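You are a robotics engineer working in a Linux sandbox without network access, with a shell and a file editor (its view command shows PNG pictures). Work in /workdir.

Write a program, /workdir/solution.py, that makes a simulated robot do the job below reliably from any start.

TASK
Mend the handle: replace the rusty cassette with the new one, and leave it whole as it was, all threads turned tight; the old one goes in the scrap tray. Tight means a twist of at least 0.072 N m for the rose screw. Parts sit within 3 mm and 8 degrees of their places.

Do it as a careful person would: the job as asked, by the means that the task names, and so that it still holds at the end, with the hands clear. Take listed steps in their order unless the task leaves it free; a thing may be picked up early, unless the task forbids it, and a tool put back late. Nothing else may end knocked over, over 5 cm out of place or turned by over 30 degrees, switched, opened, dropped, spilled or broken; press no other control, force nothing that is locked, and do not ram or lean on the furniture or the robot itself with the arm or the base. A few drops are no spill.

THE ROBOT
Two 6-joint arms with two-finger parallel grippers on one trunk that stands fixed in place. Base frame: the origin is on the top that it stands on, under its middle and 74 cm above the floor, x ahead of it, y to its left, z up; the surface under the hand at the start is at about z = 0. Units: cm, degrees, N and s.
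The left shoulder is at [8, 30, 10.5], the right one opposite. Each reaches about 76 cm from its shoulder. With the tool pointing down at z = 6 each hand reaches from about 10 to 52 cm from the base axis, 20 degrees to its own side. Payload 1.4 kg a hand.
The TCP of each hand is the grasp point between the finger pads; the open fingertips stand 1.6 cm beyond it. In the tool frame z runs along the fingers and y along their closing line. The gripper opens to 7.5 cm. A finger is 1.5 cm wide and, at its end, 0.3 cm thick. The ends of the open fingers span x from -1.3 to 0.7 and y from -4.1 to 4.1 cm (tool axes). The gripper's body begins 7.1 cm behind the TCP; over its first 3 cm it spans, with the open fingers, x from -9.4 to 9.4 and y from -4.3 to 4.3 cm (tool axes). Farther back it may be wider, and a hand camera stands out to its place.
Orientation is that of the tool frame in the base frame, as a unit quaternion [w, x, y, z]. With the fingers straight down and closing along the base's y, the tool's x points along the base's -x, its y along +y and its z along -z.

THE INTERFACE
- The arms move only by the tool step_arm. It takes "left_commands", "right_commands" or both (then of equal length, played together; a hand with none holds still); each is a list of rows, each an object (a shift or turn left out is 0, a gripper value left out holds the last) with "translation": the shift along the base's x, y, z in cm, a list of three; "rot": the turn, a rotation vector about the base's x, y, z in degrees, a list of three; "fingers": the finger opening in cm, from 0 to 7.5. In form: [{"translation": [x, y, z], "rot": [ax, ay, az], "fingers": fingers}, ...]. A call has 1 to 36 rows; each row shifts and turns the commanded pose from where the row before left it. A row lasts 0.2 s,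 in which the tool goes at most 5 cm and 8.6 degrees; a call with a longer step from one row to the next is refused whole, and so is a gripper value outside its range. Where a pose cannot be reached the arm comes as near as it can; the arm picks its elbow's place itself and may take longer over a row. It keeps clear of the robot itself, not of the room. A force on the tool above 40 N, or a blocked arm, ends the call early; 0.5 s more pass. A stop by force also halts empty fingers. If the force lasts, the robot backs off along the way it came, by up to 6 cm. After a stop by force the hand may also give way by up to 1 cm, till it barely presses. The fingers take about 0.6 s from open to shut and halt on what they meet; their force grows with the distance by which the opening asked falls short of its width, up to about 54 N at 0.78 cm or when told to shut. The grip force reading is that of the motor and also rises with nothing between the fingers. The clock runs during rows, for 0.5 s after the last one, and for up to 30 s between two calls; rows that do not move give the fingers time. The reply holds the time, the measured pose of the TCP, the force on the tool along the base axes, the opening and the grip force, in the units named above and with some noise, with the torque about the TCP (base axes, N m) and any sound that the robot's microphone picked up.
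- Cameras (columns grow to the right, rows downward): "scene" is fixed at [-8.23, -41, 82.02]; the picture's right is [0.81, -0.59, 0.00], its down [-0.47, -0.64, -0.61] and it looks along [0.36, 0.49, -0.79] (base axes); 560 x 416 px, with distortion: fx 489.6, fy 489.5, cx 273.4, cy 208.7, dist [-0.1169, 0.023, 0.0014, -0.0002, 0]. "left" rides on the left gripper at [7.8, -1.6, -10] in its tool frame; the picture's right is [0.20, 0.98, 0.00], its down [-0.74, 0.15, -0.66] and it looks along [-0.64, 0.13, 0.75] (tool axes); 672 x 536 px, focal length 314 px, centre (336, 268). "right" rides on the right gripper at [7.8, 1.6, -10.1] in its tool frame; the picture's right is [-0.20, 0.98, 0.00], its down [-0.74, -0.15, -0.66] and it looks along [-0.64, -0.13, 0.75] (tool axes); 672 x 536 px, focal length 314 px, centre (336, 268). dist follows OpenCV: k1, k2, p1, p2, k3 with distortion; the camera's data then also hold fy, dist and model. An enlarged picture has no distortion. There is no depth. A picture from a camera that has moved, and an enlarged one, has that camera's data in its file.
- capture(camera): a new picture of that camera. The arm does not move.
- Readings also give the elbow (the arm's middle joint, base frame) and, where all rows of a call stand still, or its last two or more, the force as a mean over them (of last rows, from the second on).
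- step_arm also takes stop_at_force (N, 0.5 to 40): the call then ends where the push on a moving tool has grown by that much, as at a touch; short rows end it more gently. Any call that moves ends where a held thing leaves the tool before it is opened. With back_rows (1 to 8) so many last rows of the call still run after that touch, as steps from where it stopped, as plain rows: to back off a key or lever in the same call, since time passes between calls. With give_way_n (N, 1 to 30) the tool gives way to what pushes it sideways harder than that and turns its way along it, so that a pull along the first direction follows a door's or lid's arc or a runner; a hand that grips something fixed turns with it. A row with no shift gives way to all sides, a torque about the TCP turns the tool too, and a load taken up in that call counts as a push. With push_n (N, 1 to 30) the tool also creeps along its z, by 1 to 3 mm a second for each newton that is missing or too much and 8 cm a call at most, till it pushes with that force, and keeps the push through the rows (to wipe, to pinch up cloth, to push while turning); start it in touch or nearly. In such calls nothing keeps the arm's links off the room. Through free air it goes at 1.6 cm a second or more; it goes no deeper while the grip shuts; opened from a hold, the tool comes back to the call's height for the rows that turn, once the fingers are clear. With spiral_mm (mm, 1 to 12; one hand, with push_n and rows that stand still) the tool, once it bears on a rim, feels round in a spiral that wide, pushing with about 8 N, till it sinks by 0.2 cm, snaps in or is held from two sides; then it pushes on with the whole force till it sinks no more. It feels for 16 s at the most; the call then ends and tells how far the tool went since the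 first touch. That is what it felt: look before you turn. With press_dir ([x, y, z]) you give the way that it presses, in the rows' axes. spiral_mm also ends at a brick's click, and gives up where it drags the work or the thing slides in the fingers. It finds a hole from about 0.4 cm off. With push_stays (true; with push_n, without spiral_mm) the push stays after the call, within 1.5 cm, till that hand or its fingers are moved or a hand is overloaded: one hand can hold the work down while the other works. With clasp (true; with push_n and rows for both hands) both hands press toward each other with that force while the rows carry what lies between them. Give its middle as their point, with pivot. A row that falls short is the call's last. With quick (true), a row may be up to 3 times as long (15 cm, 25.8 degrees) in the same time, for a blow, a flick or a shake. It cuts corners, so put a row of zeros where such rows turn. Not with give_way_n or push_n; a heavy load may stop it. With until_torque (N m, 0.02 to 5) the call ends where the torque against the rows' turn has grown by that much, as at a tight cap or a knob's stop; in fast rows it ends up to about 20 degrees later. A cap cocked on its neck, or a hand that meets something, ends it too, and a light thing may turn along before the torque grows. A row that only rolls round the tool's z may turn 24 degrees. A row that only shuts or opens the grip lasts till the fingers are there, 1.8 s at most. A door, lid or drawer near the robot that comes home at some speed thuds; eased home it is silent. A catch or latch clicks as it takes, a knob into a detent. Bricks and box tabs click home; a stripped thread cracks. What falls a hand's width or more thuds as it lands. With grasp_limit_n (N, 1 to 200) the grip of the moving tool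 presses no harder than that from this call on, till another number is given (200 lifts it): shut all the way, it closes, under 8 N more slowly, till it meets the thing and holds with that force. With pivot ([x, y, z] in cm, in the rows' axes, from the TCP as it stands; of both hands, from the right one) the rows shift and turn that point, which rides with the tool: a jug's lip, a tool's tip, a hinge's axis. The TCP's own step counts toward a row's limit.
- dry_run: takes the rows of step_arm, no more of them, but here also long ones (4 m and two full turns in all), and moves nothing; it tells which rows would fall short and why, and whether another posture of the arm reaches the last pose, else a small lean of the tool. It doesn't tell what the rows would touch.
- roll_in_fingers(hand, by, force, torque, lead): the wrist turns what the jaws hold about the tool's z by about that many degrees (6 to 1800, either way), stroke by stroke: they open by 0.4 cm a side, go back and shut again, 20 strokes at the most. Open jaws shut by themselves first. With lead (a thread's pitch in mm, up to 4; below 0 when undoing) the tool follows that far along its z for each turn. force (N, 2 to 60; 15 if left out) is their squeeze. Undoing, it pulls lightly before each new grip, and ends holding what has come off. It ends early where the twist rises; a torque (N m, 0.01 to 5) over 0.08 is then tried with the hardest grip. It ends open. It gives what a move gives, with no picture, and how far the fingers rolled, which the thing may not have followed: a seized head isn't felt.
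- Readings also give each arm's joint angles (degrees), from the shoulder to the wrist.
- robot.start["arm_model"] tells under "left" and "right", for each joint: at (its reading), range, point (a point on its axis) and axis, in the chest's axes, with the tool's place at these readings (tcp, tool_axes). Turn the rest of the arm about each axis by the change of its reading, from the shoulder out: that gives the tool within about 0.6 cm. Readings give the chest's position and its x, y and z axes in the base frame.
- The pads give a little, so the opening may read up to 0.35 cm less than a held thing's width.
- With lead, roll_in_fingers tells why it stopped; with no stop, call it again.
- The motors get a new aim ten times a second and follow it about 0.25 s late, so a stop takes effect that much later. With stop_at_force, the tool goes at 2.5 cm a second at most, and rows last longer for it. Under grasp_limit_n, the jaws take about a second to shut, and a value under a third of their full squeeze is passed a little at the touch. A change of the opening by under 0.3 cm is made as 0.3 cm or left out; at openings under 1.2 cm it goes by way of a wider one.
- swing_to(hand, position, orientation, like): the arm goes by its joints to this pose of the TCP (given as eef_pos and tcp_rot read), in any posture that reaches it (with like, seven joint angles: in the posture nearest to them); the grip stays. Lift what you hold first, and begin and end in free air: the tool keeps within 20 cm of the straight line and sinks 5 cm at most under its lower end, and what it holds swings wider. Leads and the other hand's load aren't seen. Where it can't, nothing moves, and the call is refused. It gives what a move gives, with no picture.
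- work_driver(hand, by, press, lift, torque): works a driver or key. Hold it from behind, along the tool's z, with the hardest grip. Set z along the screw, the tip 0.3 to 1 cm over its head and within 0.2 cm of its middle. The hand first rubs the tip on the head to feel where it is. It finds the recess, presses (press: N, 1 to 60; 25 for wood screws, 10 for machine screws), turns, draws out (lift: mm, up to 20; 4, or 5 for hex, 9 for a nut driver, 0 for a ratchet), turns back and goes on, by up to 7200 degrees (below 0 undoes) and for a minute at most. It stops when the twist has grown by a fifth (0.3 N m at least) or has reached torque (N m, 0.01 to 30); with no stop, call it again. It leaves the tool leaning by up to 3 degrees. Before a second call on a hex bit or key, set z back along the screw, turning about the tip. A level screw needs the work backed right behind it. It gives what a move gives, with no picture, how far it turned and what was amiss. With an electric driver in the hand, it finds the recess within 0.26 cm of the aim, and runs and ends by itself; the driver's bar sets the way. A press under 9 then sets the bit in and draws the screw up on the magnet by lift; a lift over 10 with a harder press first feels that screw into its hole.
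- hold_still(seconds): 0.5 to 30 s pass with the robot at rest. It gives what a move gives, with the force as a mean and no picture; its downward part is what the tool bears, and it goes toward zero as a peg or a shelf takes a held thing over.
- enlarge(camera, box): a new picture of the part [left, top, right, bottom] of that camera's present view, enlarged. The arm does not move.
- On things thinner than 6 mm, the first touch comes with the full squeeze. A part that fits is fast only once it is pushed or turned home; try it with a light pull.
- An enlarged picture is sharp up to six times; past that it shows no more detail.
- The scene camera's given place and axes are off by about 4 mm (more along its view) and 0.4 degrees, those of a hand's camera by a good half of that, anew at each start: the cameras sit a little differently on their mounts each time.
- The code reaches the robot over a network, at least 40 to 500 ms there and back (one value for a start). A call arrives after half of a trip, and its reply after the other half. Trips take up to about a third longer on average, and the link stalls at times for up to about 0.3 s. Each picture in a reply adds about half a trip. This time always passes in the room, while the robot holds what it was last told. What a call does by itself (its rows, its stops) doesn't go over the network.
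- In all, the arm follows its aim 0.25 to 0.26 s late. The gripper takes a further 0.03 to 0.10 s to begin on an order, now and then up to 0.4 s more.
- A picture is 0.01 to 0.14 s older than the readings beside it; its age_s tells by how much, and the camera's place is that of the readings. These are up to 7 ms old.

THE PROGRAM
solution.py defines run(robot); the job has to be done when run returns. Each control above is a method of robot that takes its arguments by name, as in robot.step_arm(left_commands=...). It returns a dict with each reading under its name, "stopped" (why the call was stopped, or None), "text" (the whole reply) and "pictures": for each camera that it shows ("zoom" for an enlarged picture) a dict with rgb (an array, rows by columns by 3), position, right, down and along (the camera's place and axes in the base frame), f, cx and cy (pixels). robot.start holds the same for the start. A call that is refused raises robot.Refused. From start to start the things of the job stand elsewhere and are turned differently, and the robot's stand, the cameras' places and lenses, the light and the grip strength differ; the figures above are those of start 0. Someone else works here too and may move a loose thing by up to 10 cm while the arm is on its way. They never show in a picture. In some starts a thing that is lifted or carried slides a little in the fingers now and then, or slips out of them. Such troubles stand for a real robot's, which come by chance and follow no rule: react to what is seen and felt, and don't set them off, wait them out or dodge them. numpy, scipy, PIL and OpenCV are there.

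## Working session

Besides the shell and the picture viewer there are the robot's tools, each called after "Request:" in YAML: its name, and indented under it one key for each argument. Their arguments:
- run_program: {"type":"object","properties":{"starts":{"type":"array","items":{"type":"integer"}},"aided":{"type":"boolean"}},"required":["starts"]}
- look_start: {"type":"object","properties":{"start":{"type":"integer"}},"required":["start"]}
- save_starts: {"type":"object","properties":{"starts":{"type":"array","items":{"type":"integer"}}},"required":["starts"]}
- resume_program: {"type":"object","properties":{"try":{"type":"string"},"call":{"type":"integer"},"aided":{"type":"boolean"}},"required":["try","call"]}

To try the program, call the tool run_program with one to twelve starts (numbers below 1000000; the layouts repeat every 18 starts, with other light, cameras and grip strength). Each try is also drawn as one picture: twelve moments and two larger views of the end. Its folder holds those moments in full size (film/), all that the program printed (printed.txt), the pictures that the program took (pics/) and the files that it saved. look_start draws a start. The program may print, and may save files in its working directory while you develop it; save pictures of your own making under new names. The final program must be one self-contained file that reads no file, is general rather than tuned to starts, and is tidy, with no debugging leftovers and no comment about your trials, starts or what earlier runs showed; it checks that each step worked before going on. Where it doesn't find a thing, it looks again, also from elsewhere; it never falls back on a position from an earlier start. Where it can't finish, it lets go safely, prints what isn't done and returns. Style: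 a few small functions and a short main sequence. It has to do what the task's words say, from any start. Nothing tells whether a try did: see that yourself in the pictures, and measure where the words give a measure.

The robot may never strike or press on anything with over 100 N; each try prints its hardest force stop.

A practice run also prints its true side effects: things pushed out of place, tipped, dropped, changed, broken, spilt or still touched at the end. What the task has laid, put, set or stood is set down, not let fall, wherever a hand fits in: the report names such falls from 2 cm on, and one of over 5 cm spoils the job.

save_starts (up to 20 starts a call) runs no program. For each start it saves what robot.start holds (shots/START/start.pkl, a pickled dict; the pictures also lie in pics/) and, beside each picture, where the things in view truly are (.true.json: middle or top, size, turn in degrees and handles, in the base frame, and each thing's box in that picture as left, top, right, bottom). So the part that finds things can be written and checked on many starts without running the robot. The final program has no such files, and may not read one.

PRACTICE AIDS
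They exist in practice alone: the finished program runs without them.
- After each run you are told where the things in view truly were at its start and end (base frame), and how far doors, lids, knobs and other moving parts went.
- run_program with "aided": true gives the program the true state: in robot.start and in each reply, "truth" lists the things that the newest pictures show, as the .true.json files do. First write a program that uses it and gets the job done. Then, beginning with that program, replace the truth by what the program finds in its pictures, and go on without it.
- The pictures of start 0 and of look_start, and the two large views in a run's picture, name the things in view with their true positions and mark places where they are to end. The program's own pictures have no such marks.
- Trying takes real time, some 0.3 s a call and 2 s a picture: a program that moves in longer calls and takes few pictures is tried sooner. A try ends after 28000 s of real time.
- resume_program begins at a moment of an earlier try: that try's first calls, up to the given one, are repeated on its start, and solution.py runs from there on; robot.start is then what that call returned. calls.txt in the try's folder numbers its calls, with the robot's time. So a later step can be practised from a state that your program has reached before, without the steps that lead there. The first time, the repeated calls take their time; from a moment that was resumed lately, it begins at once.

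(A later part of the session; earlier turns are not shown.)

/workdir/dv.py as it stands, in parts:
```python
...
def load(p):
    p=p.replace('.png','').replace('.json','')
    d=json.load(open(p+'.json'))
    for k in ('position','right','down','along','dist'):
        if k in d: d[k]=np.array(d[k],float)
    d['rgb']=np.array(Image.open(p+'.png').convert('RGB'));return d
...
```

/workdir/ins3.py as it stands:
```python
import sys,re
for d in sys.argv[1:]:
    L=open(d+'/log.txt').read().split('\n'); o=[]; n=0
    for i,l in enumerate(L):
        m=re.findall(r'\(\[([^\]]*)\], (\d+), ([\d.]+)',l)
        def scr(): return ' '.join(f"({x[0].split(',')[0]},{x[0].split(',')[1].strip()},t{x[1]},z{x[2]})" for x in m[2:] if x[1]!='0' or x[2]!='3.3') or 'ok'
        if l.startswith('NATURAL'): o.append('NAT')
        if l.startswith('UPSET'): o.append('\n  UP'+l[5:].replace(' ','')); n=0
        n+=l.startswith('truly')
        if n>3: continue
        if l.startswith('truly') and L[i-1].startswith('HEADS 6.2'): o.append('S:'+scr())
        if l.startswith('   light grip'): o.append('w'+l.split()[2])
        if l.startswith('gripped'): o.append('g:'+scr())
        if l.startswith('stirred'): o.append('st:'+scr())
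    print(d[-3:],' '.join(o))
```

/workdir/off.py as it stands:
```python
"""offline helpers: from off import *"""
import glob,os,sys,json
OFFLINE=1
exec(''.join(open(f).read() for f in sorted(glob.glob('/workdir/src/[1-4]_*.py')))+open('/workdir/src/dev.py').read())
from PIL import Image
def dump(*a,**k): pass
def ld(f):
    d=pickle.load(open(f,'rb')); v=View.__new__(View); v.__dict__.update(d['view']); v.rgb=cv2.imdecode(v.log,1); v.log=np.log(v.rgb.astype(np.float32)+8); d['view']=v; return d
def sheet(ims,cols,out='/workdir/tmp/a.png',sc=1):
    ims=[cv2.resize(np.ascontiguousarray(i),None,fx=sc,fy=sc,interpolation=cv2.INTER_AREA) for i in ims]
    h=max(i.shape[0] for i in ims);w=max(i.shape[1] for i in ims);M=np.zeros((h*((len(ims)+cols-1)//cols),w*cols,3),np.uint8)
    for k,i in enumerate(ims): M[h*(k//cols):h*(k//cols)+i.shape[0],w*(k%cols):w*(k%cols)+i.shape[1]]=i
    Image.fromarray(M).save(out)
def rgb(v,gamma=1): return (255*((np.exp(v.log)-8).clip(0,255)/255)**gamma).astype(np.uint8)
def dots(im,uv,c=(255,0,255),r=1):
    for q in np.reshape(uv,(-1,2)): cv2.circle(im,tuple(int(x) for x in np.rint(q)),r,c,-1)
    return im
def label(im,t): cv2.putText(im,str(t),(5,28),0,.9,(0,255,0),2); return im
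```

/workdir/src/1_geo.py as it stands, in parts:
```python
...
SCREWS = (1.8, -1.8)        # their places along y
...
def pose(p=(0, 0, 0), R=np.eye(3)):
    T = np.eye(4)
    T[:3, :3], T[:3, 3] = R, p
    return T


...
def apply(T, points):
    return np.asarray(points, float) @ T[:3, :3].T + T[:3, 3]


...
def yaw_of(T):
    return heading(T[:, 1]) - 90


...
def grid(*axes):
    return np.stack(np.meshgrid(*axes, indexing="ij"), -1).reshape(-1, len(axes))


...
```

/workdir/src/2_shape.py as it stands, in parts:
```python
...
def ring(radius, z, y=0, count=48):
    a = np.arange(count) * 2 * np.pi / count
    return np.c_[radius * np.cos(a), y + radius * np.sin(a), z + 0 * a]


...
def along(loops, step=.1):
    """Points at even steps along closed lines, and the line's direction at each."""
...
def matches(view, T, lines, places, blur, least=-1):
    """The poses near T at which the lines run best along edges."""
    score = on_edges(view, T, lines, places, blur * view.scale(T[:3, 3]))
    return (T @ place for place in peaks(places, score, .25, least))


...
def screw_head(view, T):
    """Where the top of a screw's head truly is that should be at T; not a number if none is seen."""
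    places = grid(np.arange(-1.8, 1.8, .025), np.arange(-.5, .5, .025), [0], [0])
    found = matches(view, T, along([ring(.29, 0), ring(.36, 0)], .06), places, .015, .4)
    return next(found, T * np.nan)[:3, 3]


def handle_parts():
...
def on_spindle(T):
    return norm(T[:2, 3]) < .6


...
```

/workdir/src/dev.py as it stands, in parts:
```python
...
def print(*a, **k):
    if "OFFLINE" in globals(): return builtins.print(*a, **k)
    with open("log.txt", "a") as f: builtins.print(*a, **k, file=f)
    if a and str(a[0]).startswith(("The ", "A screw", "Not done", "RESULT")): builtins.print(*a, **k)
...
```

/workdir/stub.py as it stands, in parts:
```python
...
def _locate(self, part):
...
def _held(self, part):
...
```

```bash
cd /workdir && for s in 035_start118 035_start125 035_start126 035_start120 034_start112 034_start115 034_start116 034_start119; do echo "#### $s"; awk '/=== STEP 11/{f=1} f' runs/$s/log.txt | grep -E "line up|hanging|truly|HEADS|lowered|see plate|PROVOKE|UPSET" | cut -c1-230 | head -26; done 2>&1 | head -150
```

```text
#### 035_start118
   see plate [ 6.37 -5.41  3.51] -45 -> [ 0.04 -0.03 -0.04] [0. 0. 0.] 0.92 | err [ 0. -0. -0.] -0 
   lowered [-0.1  0.4  0.4] [0.01 0.07 0.08] [-0.05 -0.21 -0.27]
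   see plate [ 0.06 -0.09  9.42] -0 -> [0.09 0.02 0.01] [-0.   0.1  0.2] 0.87 | err [ 0.  -0.1  0. ] -0 
   lowered [-0.7 -0.7 -0.3] [0.   0.05 0.05] [-0.   -0.15 -0.36]
   line up 2.1 [ 0.02 -0.05] [-0.   -0.07] 0.4 [-0.7 -0.7 -0.3]
hanging        [([0.0, 0.0, 4.0], 0, 3.5, 90.0), ([0.0, 0.0, 6.9], 0, 6.5, -90.0), ([0.0, 1.7, 6.3], 0, 4.8), ([0.0, -1.9, 6.3], 0, 4.9)] [-0.7 -0.7 -0.3]
   line up 2.08 [0.02 0.  ] [-0.   -0.02] 0.4 [-0.6  0.  -0.2]
hanging        [([0.0, 0.0, 4.0], 0, 3.5, 90.0), ([0.0, 0.0, 6.9], 0, 6.5, -90.0), ([0.0, 1.8, 6.2], 0, 4.8), ([0.0, -1.8, 6.3], 0, 4.8)] [-0.6  0.  -0.2]
   lowered [0.4 0.3 0.2] [-0.02 -0.03  0.07] [ 0.01  0.01 -0.5 ]
   line up 0.97 [-0.05  0.  ] [-0.05 -0.02] 0.0 [0.4 0.3 0.2]
hanging        [([0.0, 0.0, 4.0], 0, 3.5, 90.0), ([0.0, 0.0, 5.8], 0, 5.4, -90.0), ([0.0, 1.8, 5.1], 0, 3.7), ([-0.1, -1.8, 5.2], 0, 3.7)] [0.4 0.3 0.2]
   line up 0.93 [ 0.07 -0.07] [ 0.05 -0.1 ] 0.4 [ 0.3 -0.7 -1. ]
hanging        [([0.0, 0.0, 4.0], 0, 3.5, 90.0), ([0.0, 0.0, 5.8], 1, 5.3, -90.0), ([0.0, 1.8, 5.1], 1, 3.7), ([0.0, -1.8, 5.1], 1, 3.7)] [ 0.3 -0.7 -1. ]
   line up 0.91 [-0.    0.03] [ 0.02 -0.02] -0.4 [-0.2 -0.6 -0.5]
hanging        [([0.0, 0.0, 4.0], 0, 3.5, 90.0), ([0.0, 0.0, 5.7], 1, 5.3, -90.0), ([0.0, 1.8, 5.1], 1, 3.6), ([0.0, -1.8, 5.1], 1, 3.6)] [-0.2 -0.6 -0.5]
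   lowered [-0.1 -0.7 -0.9] [-0.05  0.    0.06] [ 0.09 -0.36  0.75]
   see plate [0.  0.  4.5] 0 -> [-0.05  0.05  0.06] [0.1 0.1 0.3] 0.88 | err [-0.   0.1  0.1] 0 
HEADS 6.2 [array([-0.33, -0.2 ,  0.  ]), array([0.02, 0.  , 0.  ])]
truly          [([0.0, 0.0, 4.0], 0, 3.5, 90.0), ([0.0, 0.0, 4.9], 0, 4.5, -90.0), ([-0.2, 1.8, 4.9], 12, 3.4, 38.0), ([0.0, -1.8, 4.7], 0, 3.3, -83.0)] [0.6 0.5 0.3]
HEADS 6.2 [array([nan, nan, nan]), array([0.02, 0.  , 0.  ])]
truly          [([0.0, 0.0, 4.0], 0, 3.5, 89.0), ([0.0, 0.0, 4.9], 0, 4.5, -84.0), ([-1.0, 1.5, 5.8], 55, 4.4, -99.0), ([0.0, -1.8, 4.7], 0, 3.3, -83.0)] [ 1.2  0.8 -0.5]
HEADS 6.2 [array([nan, nan, nan]), array([ 0.02, -0.02,  0.  ])]
truly          [([0.0, 0.0, 4.0], 0, 3.5, 89.0), ([0.0, 0.0, 4.9], 0, 4.5, -84.0), ([-1.2, 1.5, 5.6], 82, 4.7, -78.0), ([0.0, -1.8, 4.7], 0, 3.3, -83.0)] [-0.3  0.5  0.9]
HEADS 6.2 [array([nan, nan, nan]), array([ 0.02, -0.02,  0.  ])]
truly          [([0.0, 0.0, 4.0], 0, 3.5, 89.0), ([0.0, 0.0, 4.9], 0, 4.5, -84.0), ([-1.2, 1.4, 5.6], 82, 4.7, -78.0), ([0.0, -1.8, 4.7], 0, 3.3, -83.0)] [0.9 0.4 0.1]
#### 035_start125
   see plate [ 6.46 -5.39  3.48] -45 -> [-0.01  0.   -0.03] [ 0.   0.  -0.1] 0.88 | err [ 0.  0. -0.] 0 
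   lowered [-0.2 -0.2 -0.1] [-0.01  0.08  0.1 ] [0.15 0.01 0.02]
   see plate [0.03 0.08 9.15] -0 -> [0.05 0.08 0.06] [ 0.2 -0.2 -0.1] 0.82 | err [ 0.1 -0.   0. ] -0 
   lowered [-0.7 -0.3  0.1] [ 0.04 -0.03  0.06] [0.01 0.2  0.22]
   line up 2.06 [ 0.07 -0.07] [ 0.15 -0.1 ] -1.2 [-0.7 -0.3  0.1]
hanging        [([0.0, 0.0, 4.0], 0, 3.5, 90.0), ([0.0, 0.0, 7.0], 0, 6.6, -90.0), ([0.0, 1.7, 6.3], 0, 4.9), ([0.1, -1.9, 6.3], 0, 4.9)] [-0.7 -0.3  0.1]
   line up 2.07 [-0.   -0.05] [-0.03 -0.07] 0.4 [ 2.3 -0.6 -0.5]
hanging        [([0.0, 0.0, 4.0], 0, 3.5, 90.0), ([0.0, 0.0, 7.0], 0, 6.5, -91.0), ([0.0, 1.8, 6.3], 0, 4.9), ([0.0, -1.8, 6.3], 0, 4.8)] [ 2.3 -0.6 -0.5]
   line up 2.12 [ 0.05 -0.05] [ 0.05 -0.07] 0.0 [-0.1  0.  -1.1]
hanging        [([0.0, 0.0, 4.0], 0, 3.5, 90.0), ([0.0, 0.0, 7.0], 0, 6.6, -91.0), ([0.0, 1.8, 6.4], 0, 4.9), ([0.0, -1.9, 6.4], 0, 4.9)] [-0.1  0.  -1.1]
   line up 2.08 [-0.05  0.05] [-0.03  0.03] -0.4 [ 1.2  0.2 -0.6]
hanging        [([0.0, 0.0, 4.0], 0, 3.5, 90.0), ([0.0, 0.0, 7.0], 0, 6.6, -91.0), ([0.0, 1.8, 6.3], 0, 4.9), ([0.0, -1.8, 6.3], 0, 4.9)] [ 1.2  0.2 -0.6]
   lowered [ 0.2  0.3 -0.2] [ 0.05 -0.01  0.16] [ 0.11  0.03 -0.11]
   line up 1.07 [ 0.12 -0.02] [ 0.1  -0.05] 0.4 [ 0.2  0.3 -0.2]
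hanging        [([0.0, 0.0, 4.0], 0, 3.5, 90.0), ([0.0, 0.0, 6.0], 0, 5.6, -91.0), ([0.1, 1.8, 5.3], 0, 3.9), ([0.0, -1.8, 5.3], 0, 3.9)] [ 0.2  0.3 -0.2]
   line up 1.1 [-0.    0.08] [-0.    0.05] 0.0 [-0.2 -1.  -1.2]
hanging        [([0.0, 0.0, 4.0], 0, 3.5, 90.0), ([0.0, 0.0, 6.0], 0, 5.6, -91.0), ([0.0, 1.8, 5.3], 0, 3.9), ([0.0, -1.8, 5.3], 0, 3.9)] [-0.2 -1.  -1.2]
   line up 1.0 [-0.03  0.03] [-0.03  0.  ] 0.0 [ 1.3  0.1 -0.9]
hanging        [([0.0, 0.0, 4.0], 0, 3.5, 90.0), ([0.0, 0.0, 5.9], 0, 5.5, -91.0), ([0.0, 1.8, 5.2], 0, 3.8), ([0.0, -1.9, 5.2], 0, 3.8)] [ 1.3  0.1 -0.9]
   lowered [2.2 0.2 5.5] [ 0.26  0.11 -0.06] [ 0.34 -0.86  0.13]
   see plate [0.  0.  4.5] 0 -> [ 0.   -0.07  0.03] [ 0.1  0.2 -0.3] 0.82 | err [ 0.  -0.1  0. ] -0 
HEADS 6.2 [array([nan, nan, nan]), array([-0.53,  0.15,  0.  ])]
truly          [([0.0, 0.0, 4.0], 0, 3.5, 85.0), ([0.0, 0.0, 4.9], 0, 4.5, -90.0), ([0.1, 2.0, 5.8], 18, 4.3, 119.0)] [0.3 0.8 0.6]
HEADS 6.2 [array([-0.13,  0.28,  0.  ]), array([-0.45,  0.18,  0.  ])]
truly          [([0.0, 0.0, 4.0], 0, 3.5, 85.0), ([0.0, 0.0, 4.9], 0, 4.5, -90.0), ([-0.1, 1.9, 4.9], 10, 3.4, 101.0)] [ 0.9  0.6 -0.4]
HEADS 6.2 [array([0.17, 0.3 , 0.  ]), array([-0.45,  0.2 ,  0.  ])]
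#### 035_start126
   see plate [-6.44 14.49  3.8 ] -225 -> [-0.05  0.03 -0.17] [-0.3  0.3 -0.1] 0.95 | err [ 0.  -0.1  0.1] 0 
   lowered [ 0.6 -1.3 -0.7] [0.03 0.03 0.01] [-0.18 -0.17  0.25]
   see plate [-0.15  0.09  9.29] -180 -> [-0.06 -0.05  0.05] [-0.1  0.2 -0.2] 0.83 | err [-0.  -0.1  0. ] -0 
   lowered [ 0.3  0.7 -0.3] [ 0.02 -0.02 -0.02] [-0.07 -0.02  0.06]
   line up 1.97 [0.02 0.  ] [ 0.02 -0.02] 0.0 [ 0.3  0.7 -0.3]
hanging        [([0.0, 0.0, 4.0], 0, 3.5, -90.0), ([0.0, 0.0, 6.8], 0, 6.4, 90.0), ([0.1, -1.7, 6.2], 0, 4.7), ([0.1, 1.9, 6.2], 0, 4.7)] [ 0.3  0.7 -0.3]
   lowered [-0.1 -0.5 -0.4] [ 0.01 -0.07 -0.1 ] [ 0.12 -0.04 -0.11]
   line up 0.79 [ 0.02 -0.05] [ 0.02 -0.05] 0.0 [-0.1 -0.5 -0.4]
hanging        [([0.0, 0.0, 4.0], 0, 3.5, -90.0), ([0.0, 0.0, 5.7], 0, 5.3, 90.0), ([0.1, -1.8, 5.0], 0, 3.6), ([0.1, 1.8, 5.0], 0, 3.6)] [-0.1 -0.5 -0.4]
   line up 0.79 [-0.  0.] [-0.   -0.02] 0.0 [-1.3 -0.3 -0.5]
hanging        [([0.0, 0.0, 4.0], 0, 3.5, -90.0), ([0.0, 0.0, 5.6], 0, 5.2, 90.0), ([0.1, -1.8, 5.0], 0, 3.5), ([0.1, 1.8, 5.0], 0, 3.5)] [-1.3 -0.3 -0.5]
   lowered [-2.5  1.2  4.7] [-0.   -0.03  0.04] [ 0.21  0.17 -0.27]
   see plate [0.  0.  4.5] -180 -> [-0.05 -0.07  0.05] [ 0.1 -0.2  0.1] 0.8 | err [-0.  -0.1  0. ] 0 
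HEADS 6.2 [array([ 0.02, -0.02,  0.  ]), array([-0.25,  0.18,  0.  ])]
truly          [([0.0, 0.0, 4.0], 0, 3.5, -90.0), ([0.0, 0.0, 4.9], 0, 4.5, 90.0), ([-0.2, -1.8, 4.9], 11, 3.4, -162.0), ([0.0, 1.8, 4.7], 0, 3.3, 22.0)] [ 0.5  1.2 -0.1]
HEADS 6.2 [array([0.02, 0.  , 0.  ]), array([-0.1,  0.3,  0. ])]
truly          [([0.0, 0.0, 4.0], 0, 3.5, -90.0), ([0.0, 0.0, 4.9], 0, 4.5, 90.0), ([-0.1, -1.7, 4.9], 11, 3.4, -164.0), ([0.0, 1.8, 4.7], 0, 3.3, 22.0)] [-0.1  0.6  0.8]
HEADS 6.2 [array([0.02, 0.  , 0.  ]), array([-0.18,  0.3 ,  0.  ])]
truly          [([0.0, 0.0, 4.0], 0, 3.5, -90.0), ([0.0, 0.0, 4.9], 0, 4.5, 90.0), ([-0.2, -1.7, 4.9], 11, 3.4, -165.0), ([0.0, 1.8, 4.7], 0, 3.3, 22.0)] [-0.5  1.  -0.1]
HEADS 6.2 [array([0.02, 0.  , 0.  ]), array([-0.08,  0.3 ,  0.  ])]
truly          [([0.0, 0.0, 4.0], 0, 3.5, -90.0), ([0.0, 0.0, 4.9], 0, 4.5, 90.0), ([-0.1, -1.7, 4.9], 11, 3.4, -168.0), ([0.0, 1.8, 4.7], 0, 3.3, 22.0)] [ 0.  -0.6  0.3]
HEADS 6.2 [array([0.02, 0.  , 0.  ]), array([-0.2,  0.3,  0. ])]
truly          [([0.0, 0.0, 4.0], 0, 3.5, -90.0), ([0.0, 0.0, 4.9], 0, 4.5, 90.0), ([-0.2, -1.7, 4.9], 12, 3.4, -168.0), ([0.0, 1.8, 4.7], 0, 3.3, 22.0)] [-0.5  0.3  0.3]
HEADS 6.2 [array([0.02, 0.  , 0.  ]), array([-0.1,  0.3,  0. ])]
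truly          [([0.0, 0.0, 4.0], 0, 3.5, -90.0), ([0.0, 0.0, 4.9], 0, 4.5, 90.0), ([-0.1, -1.7, 4.9], 11, 3.4, -171.0), ([0.0, 1.8, 4.7], 0, 3.3, 22.0)] [ 0.2 -0.2  0.9]
HEADS 6.2 [array([0.02, 0.  , 0.  ]), array([-0.05,  0.3 ,  0.  ])]
#### 035_start120
   see plate [ 6.4  14.38  3.54] 45 -> [-0.03  0.08 -0.01] [ 0.1 -0.1 -0. ] 0.86 | err [-0. -0.  0.] 0 
   lowered [ 0.5 -0.1 -0.1] [ 0.06  0.05 -0.01] [-0.04 -0.02 -0.  ]
   see plate [ 0.06 -0.12  9.34] -0 -> [ 0.11  0.02 -0.04] [-0.2  0.3 -0.4] 0.85 | err [0.1 0.  0. ] 0 
   lowered [ 0.4  0.5 -0.5] [0.1  0.03 0.12] [ 0.28  0.05 -0.19]
   line up 2.16 [0.1  0.03] [-0.08 -0.02] 2.8 [ 0.4  0.5 -0.5]
hanging        [([0.0, 0.0, 4.0], 0, 3.5, -90.0), ([0.0, 0.0, 7.0], 0, 6.6, -90.0), ([0.1, 1.8, 6.4], 0, 4.9), ([-0.1, -1.8, 6.4], 0, 4.9)] [ 0.4  0.5 -0.5]
   line up 2.11 [-0.    0.03] [-0.03 -0.02] 0.4 [ 0.1  0.8 -0.7]
hanging        [([0.0, 0.0, 4.0], 0, 3.5, -90.0), ([0.0, 0.0, 7.0], 1, 6.5, -87.0), ([0.0, 1.8, 6.3], 1, 4.9), ([0.0, -1.9, 6.3], 1, 4.8)] [ 0.1  0.8 -0.7]
   lowered [ 0.  -0.3  0.5] [-0.02 -0.01  0.08] [ 0.09  0.14 -0.29]
   line up 0.98 [ 0.05 -0.02] [ 0.02 -0.07] 0.4 [ 0.  -0.3  0.5]
hanging        [([0.0, 0.0, 4.0], 0, 3.5, -90.0), ([0.0, 0.0, 5.9], 1, 5.4, -87.0), ([0.0, 1.8, 5.2], 1, 3.8), ([0.0, -1.9, 5.2], 1, 3.7)] [ 0.  -0.3  0.5]
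   line up 0.97 [-0.03  0.03] [-0.05 -0.02] 0.4 [ 0.4 -0.1  0. ]
hanging        [([0.0, 0.0, 4.0], 0, 3.5, -90.0), ([0.0, 0.0, 5.8], 1, 5.4, -88.0), ([0.0, 1.8, 5.2], 1, 3.7), ([0.0, -1.9, 5.2], 1, 3.7)] [ 0.4 -0.1  0. ]
   lowered [ 0.4 -0.2  4.5] [-0.03  0.03  0.02] [ 0.01  0.   -0.06]
   see plate [0.  0.  4.5] 0 -> [0.02 0.06 0.  ] [-0.   0.4  3. ] 0.9 | err [0.  0.1 0. ] -0 
HEADS 6.2 [array([0.02, 0.03, 0.  ]), array([0.02, 0.03, 0.  ])]
truly          [([0.0, 0.0, 4.0], 0, 3.5, -90.0), ([0.0, 0.0, 4.9], 0, 4.5, -87.0), ([0.0, 1.8, 4.7], 0, 3.3, 17.0), ([0.0, -1.8, 4.7], 0, 3.3, -72.0)] [ 0.5  0.6 -0.2]
UPSET 1.8 [-0.33 -0.07]
HEADS 6.2 [array([0.02, 0.03, 0.  ]), array([0.02, 0.03, 0.  ])]
truly          [([0.0, 0.0, 4.0], 0, 3.5, -93.0), ([0.0, 0.0, 4.9], 0, 4.5, -93.0), ([0.0, 1.8, 4.7], 0, 3.3, -74.0), ([0.0, -1.8, 4.7], 0, 3.3, -72.0)] [-0.3 -0.6 -0.1]
UPSET -1.8 [0.21 0.08]
HEADS 6.2 [array([0.02, 0.03, 0.  ]), array([-0.43,  0.08,  0.  ])]
truly          [([0.0, 0.0, 4.0], 0, 3.5, -93.0), ([0.0, 0.0, 4.9], 0, 4.5, -93.0), ([0.0, 1.8, 4.7], 0, 3.3, -74.0), ([-0.2, -1.7, 4.9], 13, 3.3, -81.0)] [ 0.1 -0.8  0.6]
HEADS 6.2 [array([0.02, 0.03, 0.  ]), array([0.05, 0.03, 0.  ])]
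truly          [([0.0, 0.0, 4.0], 0, 3.5, -93.0), ([0.0, 0.0, 4.9], 0, 4.5, -94.0), ([0.0, 1.8, 4.7], 0, 3.3, -74.0), ([0.0, -1.8, 4.7], 0, 3.3, -90.0)] [-0.8 -0.3  1.1]
UPSET 1.8 [ 0.19 -0.11]
#### 034_start112
   see plate [-6.61 14.52  3.74] -45 -> [ 0.35 -0.13 -0.21] [-0.3 -0.5  0.1] 0.95 | err [ 0.1 -0.   0. ] -0 
   lowered [-0.1  0.6  0.5] [-0.09  0.06 -0.08] [-0.25 -0.12 -0.11]
   see plate [0.01 0.22 9.33] -0 -> [ 0.01 -0.02 -0.02] [-0.1 -0.3  0.1] 0.82 | err [0.  0.  0.1] -0 
   lowered [-0.1  0.2 -0.4] [-0.02 -0.03  0.15] [-0.29 -0.01  0.37]
   line up 2.14 [-0.05  0.05] [0.17 0.03] -3.6 [-0.1  0.2 -0.4]
hanging        [([0.0, 0.0, 4.0], 0, 3.5, -90.0), ([0.0, 0.0, 7.0], 0, 6.6, -89.0), ([0.0, 1.9, 6.3], 0, 4.9), ([0.2, -1.8, 6.4], 0, 4.9)] [-0.1  0.2 -0.4]
   line up 2.16 [ 0.07 -0.07] [ 0.1 -0.1] -0.4 [ 0.5 -1.2 -0.6]
hanging        [([0.0, 0.0, 4.0], 0, 3.5, -90.0), ([0.0, 0.0, 7.0], 0, 6.6, -92.0), ([0.1, 1.8, 6.4], 0, 4.9), ([0.1, -1.8, 6.4], 0, 4.9)] [ 0.5 -1.2 -0.6]
   line up 2.15 [-0.   -0.02] [-0.03 -0.05] 0.4 [ 1.2 -1.7 -1.5]
hanging        [([0.0, 0.0, 4.0], 0, 3.5, -90.0), ([0.0, 0.0, 7.0], 0, 6.6, -93.0), ([0.1, 1.8, 6.3], 0, 4.9), ([0.1, -1.8, 6.3], 0, 4.9)] [ 1.2 -1.7 -1.5]
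   lowered [ 0.1 -0.5 -0.1] [0.06 0.02 0.02] [-0.26 -0.26 -0.13]
   line up 0.91 [0.07 0.05] [0.1 0. ] -0.4 [ 0.1 -0.5 -0.1]
hanging        [([0.0, 0.0, 4.0], 0, 3.5, -90.0), ([0.0, 0.0, 5.8], 1, 5.3, -93.0), ([0.1, 1.8, 5.1], 1, 3.7), ([0.1, -1.8, 5.2], 1, 3.7)] [ 0.1 -0.5 -0.1]
   line up 0.96 [0.02 0.05] [-0.    0.03] 0.4 [-0.3  0.9 -0.8]
hanging        [([0.0, 0.0, 4.0], 0, 3.5, -90.0), ([0.0, 0.0, 5.8], 1, 5.4, -93.0), ([0.1, 1.8, 5.2], 1, 3.7), ([0.1, -1.8, 5.2], 1, 3.7)] [-0.3  0.9 -0.8]
   lowered [ 0.5 -1.1  3.6] [0.01 0.02 0.03] [ 0.27  0.17 -0.37]
   see plate [0.  0.  4.5] 0 -> [-0.1  -0.01  0.05] [-0.1  0.2 -3.3] 0.79 | err [-0.1 -0.   0.1] -0 
HEADS 6.2 [array([0.02, 0.  , 0.  ]), array([-0.48, -0.1 ,  0.  ])]
truly          [([0.0, 0.0, 4.0], 0, 3.5, -91.0), ([0.0, 0.0, 4.9], 0, 4.5, -93.0), ([0.0, 1.8, 4.7], 0, 3.3, -40.0), ([-0.3, -1.9, 4.7], 10, 3.2, -34.0)] [ 1.6 -0.8  0.4]
   see plate [-0.1  -0.01  4.55] -3 -> [ 0.13  0.03 -0.02] [ 0.1  0.2 -0.2] 0.84 | err [0. 0. 0.] -1 
   lowered [-0.7 -0.3  0.7] [0.17 0.09 0.16] [-0.17  0.2  -0.02]
   see plate [ 0.17 -0.1   9.4 ] -1 -> [-0.04 -0.08  0.1 ] [-3.1  1.4  1.4] 0.82 | err [0.  0.  0.2] 0 
   lowered [ 0.4  0.5 -0.2] [-0.    0.02  0.05] [-0.11  0.07  0.12]
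   line up 2.07 [-0.08 -0.02] [nan nan] nan [ 0.4  0.5 -0.2]
hanging        [([0.0, 0.0, 4.0], 0, 3.5, -95.0), ([0.0, 0.0, 6.9], 0, 6.5, -90.0), ([-0.1, 1.8, 6.3], 0, 4.8), ([0.4, -2.4, 6.5], 23, 5.0)] [ 0.4  0.5 -0.2]
   lowered [-0.9  0.1 -0.7] [0.02 0.05 0.08] [-0.2  -0.03  0.14]
#### 034_start115
   see plate [ 6.44 -5.58  3.43] -45 -> [ 0.03  0.02 -0.08] [ 0.1  0.1 -0.8] 0.95 | err [-0.  -0.1 -0.2] -1 
   lowered [-1.1  0.4 -0.8] [ 0.08  0.11 -0.02] [0.01 0.05 0.11]
   see plate [0.02 0.04 9.45] -1 -> [-0.04 -0.01  0.1 ] [-0.3 -0.1  0.9] 0.85 | err [-0.  -0.1  0.1] 0 
   lowered [ 0.   0.  -0.6] [ 0.03 -0.03  0.13] [ 0.1   0.19 -0.05]
   line up 2.16 [0.02 0.03] [ 0.1  -0.07] -1.2 [ 0.   0.  -0.6]
hanging        [([0.0, 0.0, 4.0], 0, 3.5, 90.0), ([0.0, 0.0, 7.0], 0, 6.6, -90.0), ([0.0, 1.9, 6.4], 0, 4.9), ([0.1, -1.8, 6.4], 0, 5.0)] [ 0.   0.  -0.6]
   line up 2.17 [0.02 0.05] [-0.   -0.05] 0.4 [ 0.4 -0.8 -1. ]
hanging        [([0.0, 0.0, 4.0], 0, 3.5, 90.0), ([0.0, 0.0, 7.0], 0, 6.6, -91.0), ([0.0, 1.9, 6.4], 0, 4.9), ([0.0, -1.8, 6.4], 0, 5.0)] [ 0.4 -0.8 -1. ]
   lowered [ 0.4 -0.2  0.1] [-0.04  0.    0.18] [ 0.08 -0.13 -0.52]
   line up 1.1 [0.02 0.03] [-0.03 -0.05] 0.8 [ 0.4 -0.2  0.1]
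hanging        [([0.0, 0.0, 4.0], 0, 3.5, 90.0), ([0.0, 0.0, 6.0], 0, 5.6, -92.0), ([0.0, 1.9, 5.3], 0, 3.9), ([0.0, -1.9, 5.3], 0, 3.9)] [ 0.4 -0.2  0.1]
   lowered [0.5 0.4 3.7] [0.   0.05 0.03] [ 0.3  -0.19 -0.43]
   see plate [0.  0.  4.5] 0 -> [-0.06  0.04  0.02] [ 0.2  0.1 -1. ] 0.87 | err [-0.1  0.   0. ] -0 
HEADS 6.2 [array([ 0.05, -0.17,  0.  ]), array([-0.,  0.,  0.])]
truly          [([0.0, 0.0, 4.0], 0, 3.5, 90.0), ([0.0, 0.0, 4.9], 0, 4.5, -91.0), ([-0.1, 1.8, 4.9], 6, 3.4, 78.0), ([0.0, -1.8, 4.7], 0, 3.3, -163.0)] [-1.1 -0.8  0. ]
```

```bash
cd /workdir && grep -c "does not come off" runs/034*/log.txt runs/035*/log.txt | tr '\n' ' '; echo; ls runs/035_start126/ | grep pkl | tr '\n' ' '; cat > t5.py <<'E'
from off import *
plate=handle_parts()[2]
def fine(view,T):
    p=screw_head(view,T)
    if np.isnan(p).any(): return p
    A=T.copy(); A[:3,3]=p
    places=grid(np.arange(-.04,.041,.008),np.arange(-.04,.041,.008),[0],[0])
    return next(matches(view,A,along([ring(.29,0),ring(.36,0)],.03),places,.015))[:3,3]
for run in sys.argv[1:]:
    print('##',run)
    for f in sorted(glob.glob(f'runs/{run}/d*_locate.pkl')+glob.glob(f'runs/{run}/d*_held.pkl'))[:60]:
        d=pickle.load(open(f,'rb'))
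        if d['part']!='plate' or d['found'] is None: continue
        d=ld(f); T=d['found']; v=d['view']
        sc=[t for t in d['truth'] or [] if t['name']=='rose screw']
        seated=on_spindle(T) and T[2,3]<4.8
        top=(6.2-T[2,3]) if seated else 1.2
        o=[apply(inv(T),fine(v,T@pose([0,y,top])))-[0,y,top] for y in SCREWS]
        print(os.path.basename(f)[:-4].ljust(12),T[:3,3].round(2),round(yaw_of(T)),o[0][:2],o[1][:2],[(t['tilt'],t['foot_top_z'][0]) for t in sc])
E
OMP_NUM_THREADS=1 python3 t5.py 035_start118 035_start125 035_start126 035_start120 035_start121 035_start122 2>&1 | cut -c1-150
```

```text
runs/034_start108/log.txt:0 runs/034_start109/log.txt:1 runs/034_start110/log.txt:0 runs/034_start111/log.txt:0 runs/034_start112/log.txt:0 runs/034_start113/log.txt:2 runs/034_start114/log.txt:0 runs/034_start115/log.txt:0 runs/034_start116/log.txt:0 runs/034_start117/log.txt:0 runs/034_start118/log.txt:0 runs/034_start119/log.txt:0 runs/035_start110/log.txt:0 runs/035_start118/log.txt:0 runs/035_start120/log.txt:0 runs/035_start121/log.txt:0 runs/035_start122/log.txt:0 runs/035_start123/log.txt:0 runs/035_start124/log.txt:0 runs/035_start125/log.txt:0 runs/035_start126/log.txt:0 runs/035_start127/log.txt:0 runs/035_start130/log.txt:0 runs/035_start133/log.txt:0 
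d001_tip.pkl d002_tip.pkl d003_tip.pkl d004_tip.pkl d005_tip.pkl d006_tip.pkl d007_wide.pkl d008_locate.pkl d009_nodoor.pkl d010_wide.pkl d011_locate.pkl d012_locate.pkl d013_held.pkl d014_locate.pkl d015_locate.pkl d016_held.pkl d017_locate.pkl d018_locate.pkl d019_held.pkl d020_locate.pkl d021_locate.pkl d022_nodoor.pkl d023_locate.pkl d024_held.pkl d025_locate.pkl d026_locate.pkl d027_held.pkl d028_locate.pkl d029_locate.pkl d030_held.pkl d031_heads.pkl d032_heads.pkl d033_heads.pkl d034_locate.pkl d035_heads.pkl d036_heads.pkl d037_heads.pkl d038_heads.pkl d039_heads.pkl d040_heads.pkl d041_heads.pkl d042_heads.pkl d043_heads.pkl d044_heads.pkl d045_heads.pkl d046_heads.pkl d047_heads.pkl d048_heads.pkl d049_heads.pkl start.pkl step01.pkl step02.pkl step03.pkl step04.pkl step05.pkl step06.pkl step07.pkl step08.pkl step09.pkl step10.pkl step11.pkl step12.pkl ## 035_start118
d020_locate  [ 0.01 -0.    4.54] 0 [0.05 0.  ] [ 0.03 -0.02] [(0, 3.3), (0, 3.3)]
d022_held    [ 6.29 -5.46  7.17] -45 [-0.   -0.02] [ 0.01 -0.06] [(0, 5.5), (0, 5.5)]
d023_locate  [ 6.37 -5.41  3.51] -45 [-0.01 -0.02] [ 0.01 -0.05] [(0, 1.8), (0, 1.8)]
d036_locate  [ 6.41 -5.44  3.46] -45 [-0.01 -0.02] [ 0.01 -0.06] [(0, 1.8), (0, 1.8)]
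d037_held    [ 0.15 -0.07  9.43] 0 [-0.   -0.04] [ 0.01 -0.07] [(0, 7.7), (0, 7.7)]
d043_locate  [-0.05  0.05  4.56] 0 [-0.32 -0.27] [ 0.04 -0.05] [(12, 3.4), (0, 3.3)]
## 035_start125
d015_locate  [-0.02  0.01  4.54] -1 [ 0.02 -0.03] [ 0.07 -0.05] [(0, 3.3), (0, 3.3)]
d016_held    [ 6.52 -5.49  6.96] -45 [ 0.02 -0.05] [ 0.07 -0.07] [(1, 5.3), (1, 5.3)]
d017_locate  [ 6.46 -5.39  3.48] -45 [ 0.01 -0.05] [ 0.04 -0.07] [(0, 1.8), (0, 1.8)]
d029_locate  [ 6.44 -5.39  3.45] -45 [-0.   -0.06] [ 0.04 -0.07] [(0, 1.8), (0, 1.8)]
d030_held    [0.08 0.16 9.21] 0 [ 0.01 -0.05] [ 0.06 -0.07] [(0, 7.5), (0, 7.5)]
d038_locate  [ 0.   -0.07  4.53] 0 [nan nan] [-0.44 -0.07] [(18, 4.3), (84, -0.4)]
## 035_start126
d018_locate  [0.01 0.   4.53] 4 [ 0.16 -0.01] [-0.08  0.  ] [(0, 3.3), (0, 3.3)]
d019_held    [-6.41 14.4   6.78] -229 [-0.01 -0.02] [-0.02 -0.03] [(1, 4.9), (1, 4.8)]
d020_locate  [-6.44 14.49  3.8 ] -225 [-0.02 -0.02] [-0.03 -0.02] [(0, 1.8), (0, 1.8)]
d029_locate  [-6.49 14.52  3.63] -225 [-0.01 -0.02] [-0.02 -0.02] [(0, 1.8), (0, 1.8)]
d030_held    [-0.2   0.03  9.34] -180 [-0.02 -0.02] [-0.02 -0.02] [(1, 7.6), (1, 7.6)]
d034_locate  [-0.05 -0.07  4.55] -180 [ 0.47 -0.32] [ 0.03 -0.03] [(11, 3.4), (0, 3.3)]
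## 035_start120
d018_locate  [0.02 0.04 4.53] 3 [0.08 0.01] [-0.11 -0.05] [(0, 3.3), (0, 3.3)]
d019_held    [ 6.36 14.49  6.97] 44 [0.07 0.  ] [-0.08 -0.07] [(0, 5.3), (0, 5.3)]
d020_locate  [ 6.4  14.38  3.54] 45 [ 0.07 -0.01] [-0.12 -0.06] [(0, 1.8), (0, 1.8)]
d029_locate  [ 6.37 14.46  3.52] 45 [ 0.07 -0.02] [-0.12 -0.06] [(0, 1.8), (0, 1.8)]
d030_held    [ 0.17 -0.09  9.3 ] -1 [ 0.07 -0.01] [-0.08 -0.09] [(0, 7.6), (0, 7.6)]
d035_locate  [0.02 0.06 4.5 ] 3 [ 0.06 -0.02] [-0.12  0.  ] [(0, 3.3), (0, 3.3)]
## 035_start121
d015_locate  [-0.01  0.03  4.56] 0 [-0.02  0.01] [ 0.02 -0.03] [(0, 3.3), (0, 3.3)]
d016_held    [-6.69 14.41  6.85] -45 [-0.05 -0.03] [-0.02 -0.07] [(0, 5.0), (0, 5.1)]
d017_locate  [-6.35 14.35  3.62] -45 [-0.05 -0.03] [-0.03 -0.07] [(0, 1.8), (0, 1.8)]
d030_locate  [-6.34 14.41  3.6 ] -45 [-0.05 -0.03] [-0.03 -0.07] [(0, 1.8), (0, 1.8)]
d031_held    [ 0.13 -0.07  9.34] 0 [-0.05 -0.03] [-0.03 -0.05] [(0, 7.6), (0, 7.6)]
d038_locate  [-0.04  0.01  4.59] -1 [-0.01  0.03] [0.06 0.02] [(0, 3.3), (0, 3.3)]
## 035_start122
d016_locate  [-0.02 -0.02  4.53] 0 [0.02 0.  ] [0.02 0.03] [(0, 3.3), (0, 3.3)]
d017_held    [-6.37 14.44  6.87] -45 [-0.05  0.04] [0.02 0.06] [(1, 5.0), (1, 5.0)]
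d018_locate  [-6.39 14.49  3.62] -45 [-0.05  0.02] [0.01 0.07] [(0, 1.8), (0, 1.8)]
d027_locate  [-6.31 14.46  3.64] -45 [-0.05  0.03] [0.01 0.06] [(0, 1.8), (0, 1.8)]
d028_held    [0.18 0.02 9.36] 1 [-0.05  0.  ] [0.01 0.03] [(0, 7.6), (0, 7.7)]
d032_locate  [ 0.01 -0.05  4.47] 0 [-0.08  0.03] [-0.04  0.05] [(0, 3.3), (0, 3.3)]
```

```bash
cd /workdir && python3 ins3.py runs/035_start* | cut -c1-420; cat x5.py
```

```text
110 NAT S:ok 
  UP1.8[0.150.02] S:(0.2,1.8,t8,z3.2) w0.85 g:ok st:ok S:ok 
  UP-1.8[-0.33-0.08] S:ok 
  UP1.8[-0.33-0.08] S:(0.8,3.3,t128,z3.5) (0.2,-1.9,t5,z3.2) w0.0 g:(0.8,3.4,t126,z3.5) (0.2,-1.9,t5,z3.2) st:(0.8,3.4,t126,z3.5) (0.2,-1.9,t5,z3.2) S:(2.8,3.3,t84,z3.1) (0.2,-1.9,t5,z3.2) w0.0 g:(2.8,3.3,t84,z3.1) (0.2,-1.9,t5,z3.2) st:(2.8,3.3,t84,z3.1) (0.2,-1.9,t5,z3.2) S:(2.8,3.3,t84,z3.1) (0.2,-1.9,t5,z3.2) w0.0 g:(2.8,3.3,t84,z3.1) (0.2,-1.9,t5,z3.2) st:(2.8,3.3,t84,z3.1) (0.2,-1.9,t5,z3.2)
118 NAT S:(-0.2,1.8,t12,z3.4) w0.0 g:(-0.4,1.3,t3,z3.9) st:(-0.5,1.2,t13,z4.5) S:(-1.0,1.5,t55,z4.4) S:(-1.2,1.5,t82,z4.7)
120 NAT S:ok 
  UP1.8[-0.33-0.07] S:ok 
  UP-1.8[0.210.08] S:(-0.2,-1.7,t13,z3.3) w0.84 g:ok st:ok S:ok 
  UP1.8[0.19-0.11] S:ok 
  UP-1.8[-0.25-0.14] S:ok 
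  UP1.8[-0.33-0.13] S:ok 
  UP-1.8[0.33-0.11] S:ok
121 NAT S:ok 
  UP1.8[-0.160.12] S:(0.1,1.7,t18,z3.3) w0.79 g:(-0.1,1.7,t10,z3.4) st:(-0.1,1.7,t10,z3.4) S:(0.2,1.7,t18,z3.3) w0.82 g:(-0.1,1.7,t9,z3.5) st:(-0.1,1.7,t10,z3.4) S:(-0.1,1.7,t10,z3.4) w0.82 g:(0.0,1.7,t11,z3.4) st:(0.0,1.7,t11,z3.4)
122 NAT S:ok 
  UP1.8[0.320.14] S:(0.3,1.9,t0,z3.5) w0.78 g:(0.1,1.9,t5,z3.5) st:(0.2,1.9,t5,z3.5) S:(-0.2,1.8,t4,z3.3) w1.08 g:(2.4,3.1,t84,z3.2) st:(2.4,3.1,t84,z3.1) S:(2.4,3.1,t84,z3.1) w0.0 g:(2.4,3.1,t84,z3.1) st:(2.4,3.1,t84,z3.1)
123 
124 NAT S:ok 
  UP1.8[0.210.01] S:(-2.1,6.1,t84,z3.1) w0.0 g:(-2.1,6.1,t84,z3.1) st:(-2.1,6.1,t84,z3.1) S:(-2.1,6.1,t84,z3.1) w0.0 g:(-2.1,6.1,t84,z3.1) st:(-2.1,6.1,t84,z3.1) S:(-2.1,6.1,t84,z3.1) w0.0 g:(-2.1,6.1,t84,z3.1) st:(-2.1,6.1,t84,z3.1)
125 NAT S:(0.1,2.0,t18,z4.3) w0.83 g:(0.0,2.1,t18,z4.3) st:(0.0,2.1,t18,z4.3) S:(-0.1,1.9,t10,z3.4) w0.83 g:(0.0,1.9,t9,z3.4) st:(0.1,1.9,t8,z3.4) S:(0.1,1.9,t9,z3.4) w0.83 g:(0.1,1.9,t9,z3.4) st:(0.1,1.9,t9,z3.4)
126 NAT S:(-0.2,-1.8,t11,z3.4) w0.84 g:(0.0,-1.7,t9,z3.4) st:(-0.1,-1.7,t11,z3.4) S:(-0.1,-1.7,t11,z3.4) w0.84 g:(-0.1,-1.7,t10,z3.4) st:(-0.2,-1.7,t12,z3.4) S:(-0.2,-1.7,t11,z3.4) w0.84 g:(-0.1,-1.7,t10,z3.4) st:(-0.1,-1.7,t11,z3.4)
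127 NAT S:ok 
  UP1.8[0.3-0.05] S:(0.1,1.9,t17,z3.4) w0.83 g:(0.0,1.9,t8,z3.5) st:(0.1,1.9,t6,z3.5) S:(-0.2,1.7,t17,z3.4) w0.83 g:(0.1,1.7,t9,z3.4) st:(0.0,1.7,t10,z3.4) S:(0.0,1.7,t10,z3.4) w0.83 g:(0.0,1.7,t9,z3.4) st:(0.1,1.7,t10,z3.4)
130 NAT S:ok 
  UP1.8[-0.340.08] S:ok 
  UP-1.8[0.22-0.13] S:(0.2,-1.8,t11,z3.2) w0.86 g:(0.2,-1.9,t20,z3.4) st:(0.3,-1.9,t23,z3.3) S:(0.3,-1.9,t22,z3.3) w0.84 g:(0.0,-1.9,t7,z3.4) st:(0.1,-1.8,t7,z3.4) S:ok 
  UP1.8[-0.33-0.01] S:ok 
  UP-1.8[0.320.02] S:(-0.4,-1.6,t42,z4.3) w0.3 g:(-0.3,-1.5,t24,z4.3) st:(-0.3,-1.5,t24,z4.2) S:ok 
  UP1.8[0.34-0.13] S:ok 
  UP-1.8[0.160.13] S:(-0.2,-1.7,t17,z3.3) w0.84 g:(0.0,-1.7,t10,z3.4) st:(0.0,-1.7,t11,z3.4) S:(0.0,-1.7,t10,z3.4) w0.84 g:(0.0,-1.7,t10,z3.4) st:(-0.1,-1.7,t11,z3.4) S:(-0.1,-1.7,t11,z3.4) w0.84 g:(0.0,-1.7,t9,z3.4) st:(0.0,-1.7,t10,z3.4)
133 NAT S:ok 
  UP1.8[0.30.05] S:(0.2,1.7,t8,z3.2) w0.77 g:(0.0,1.9,t10,z3.4) st:(0.0,1.9,t9,z3.4) S:(0.0,1.9,t10,z3.4) w0.86 g:(0.0,1.9,t10,z3.5) st:(0.0,1.9,t10,z3.4) S:(0.0,1.9,t10,z3.4) w0.84 g:(0.1,1.9,t10,z3.4) st:(0.1,1.9,t10,z3.4)
_s = Job.start_screws
def upset(job, y, d):
    yaws = job.choose_stroke(y); hand = job.hand; yaw = square_on(yaws)
    top = at_screw(y, yaw, job.feel_plate(y, yaw) + .2)
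    hand.settle(top, .05); hand.step([{"fingers": 0}, {}, {}], grasp_limit_n=15)
    hand.move(raised(top, .55), speed=.3, stop_at_force=8)
    hand.move(pose([*d, .5]) @ top, speed=.2); hand.move(pose([*d, .3]) @ top, speed=.2); screws(hand, "upset")
    hand.step([{"fingers": NARROW}, {}], grasp_limit_n=200); hand.grip(WIDE)
    hand.follow([hand.within_reach(at_screw(y, yaw, z)) for z in (7, 10)], stop_at_force=15)
def start_screws(job):
    print("NATURAL"); _s(job)
    rng=np.random.default_rng(int(abs(job.origin).sum()*1000))
    for k in range(6):
        d=np.array([rng.choice([-1,1])*rng.uniform(.15,.35), rng.uniform(-.15,.15)])
        print("UPSET", SCREWS[k%2], d); upset(job, SCREWS[k%2], d); _s(job)
Job.start_screws = start_screws
```

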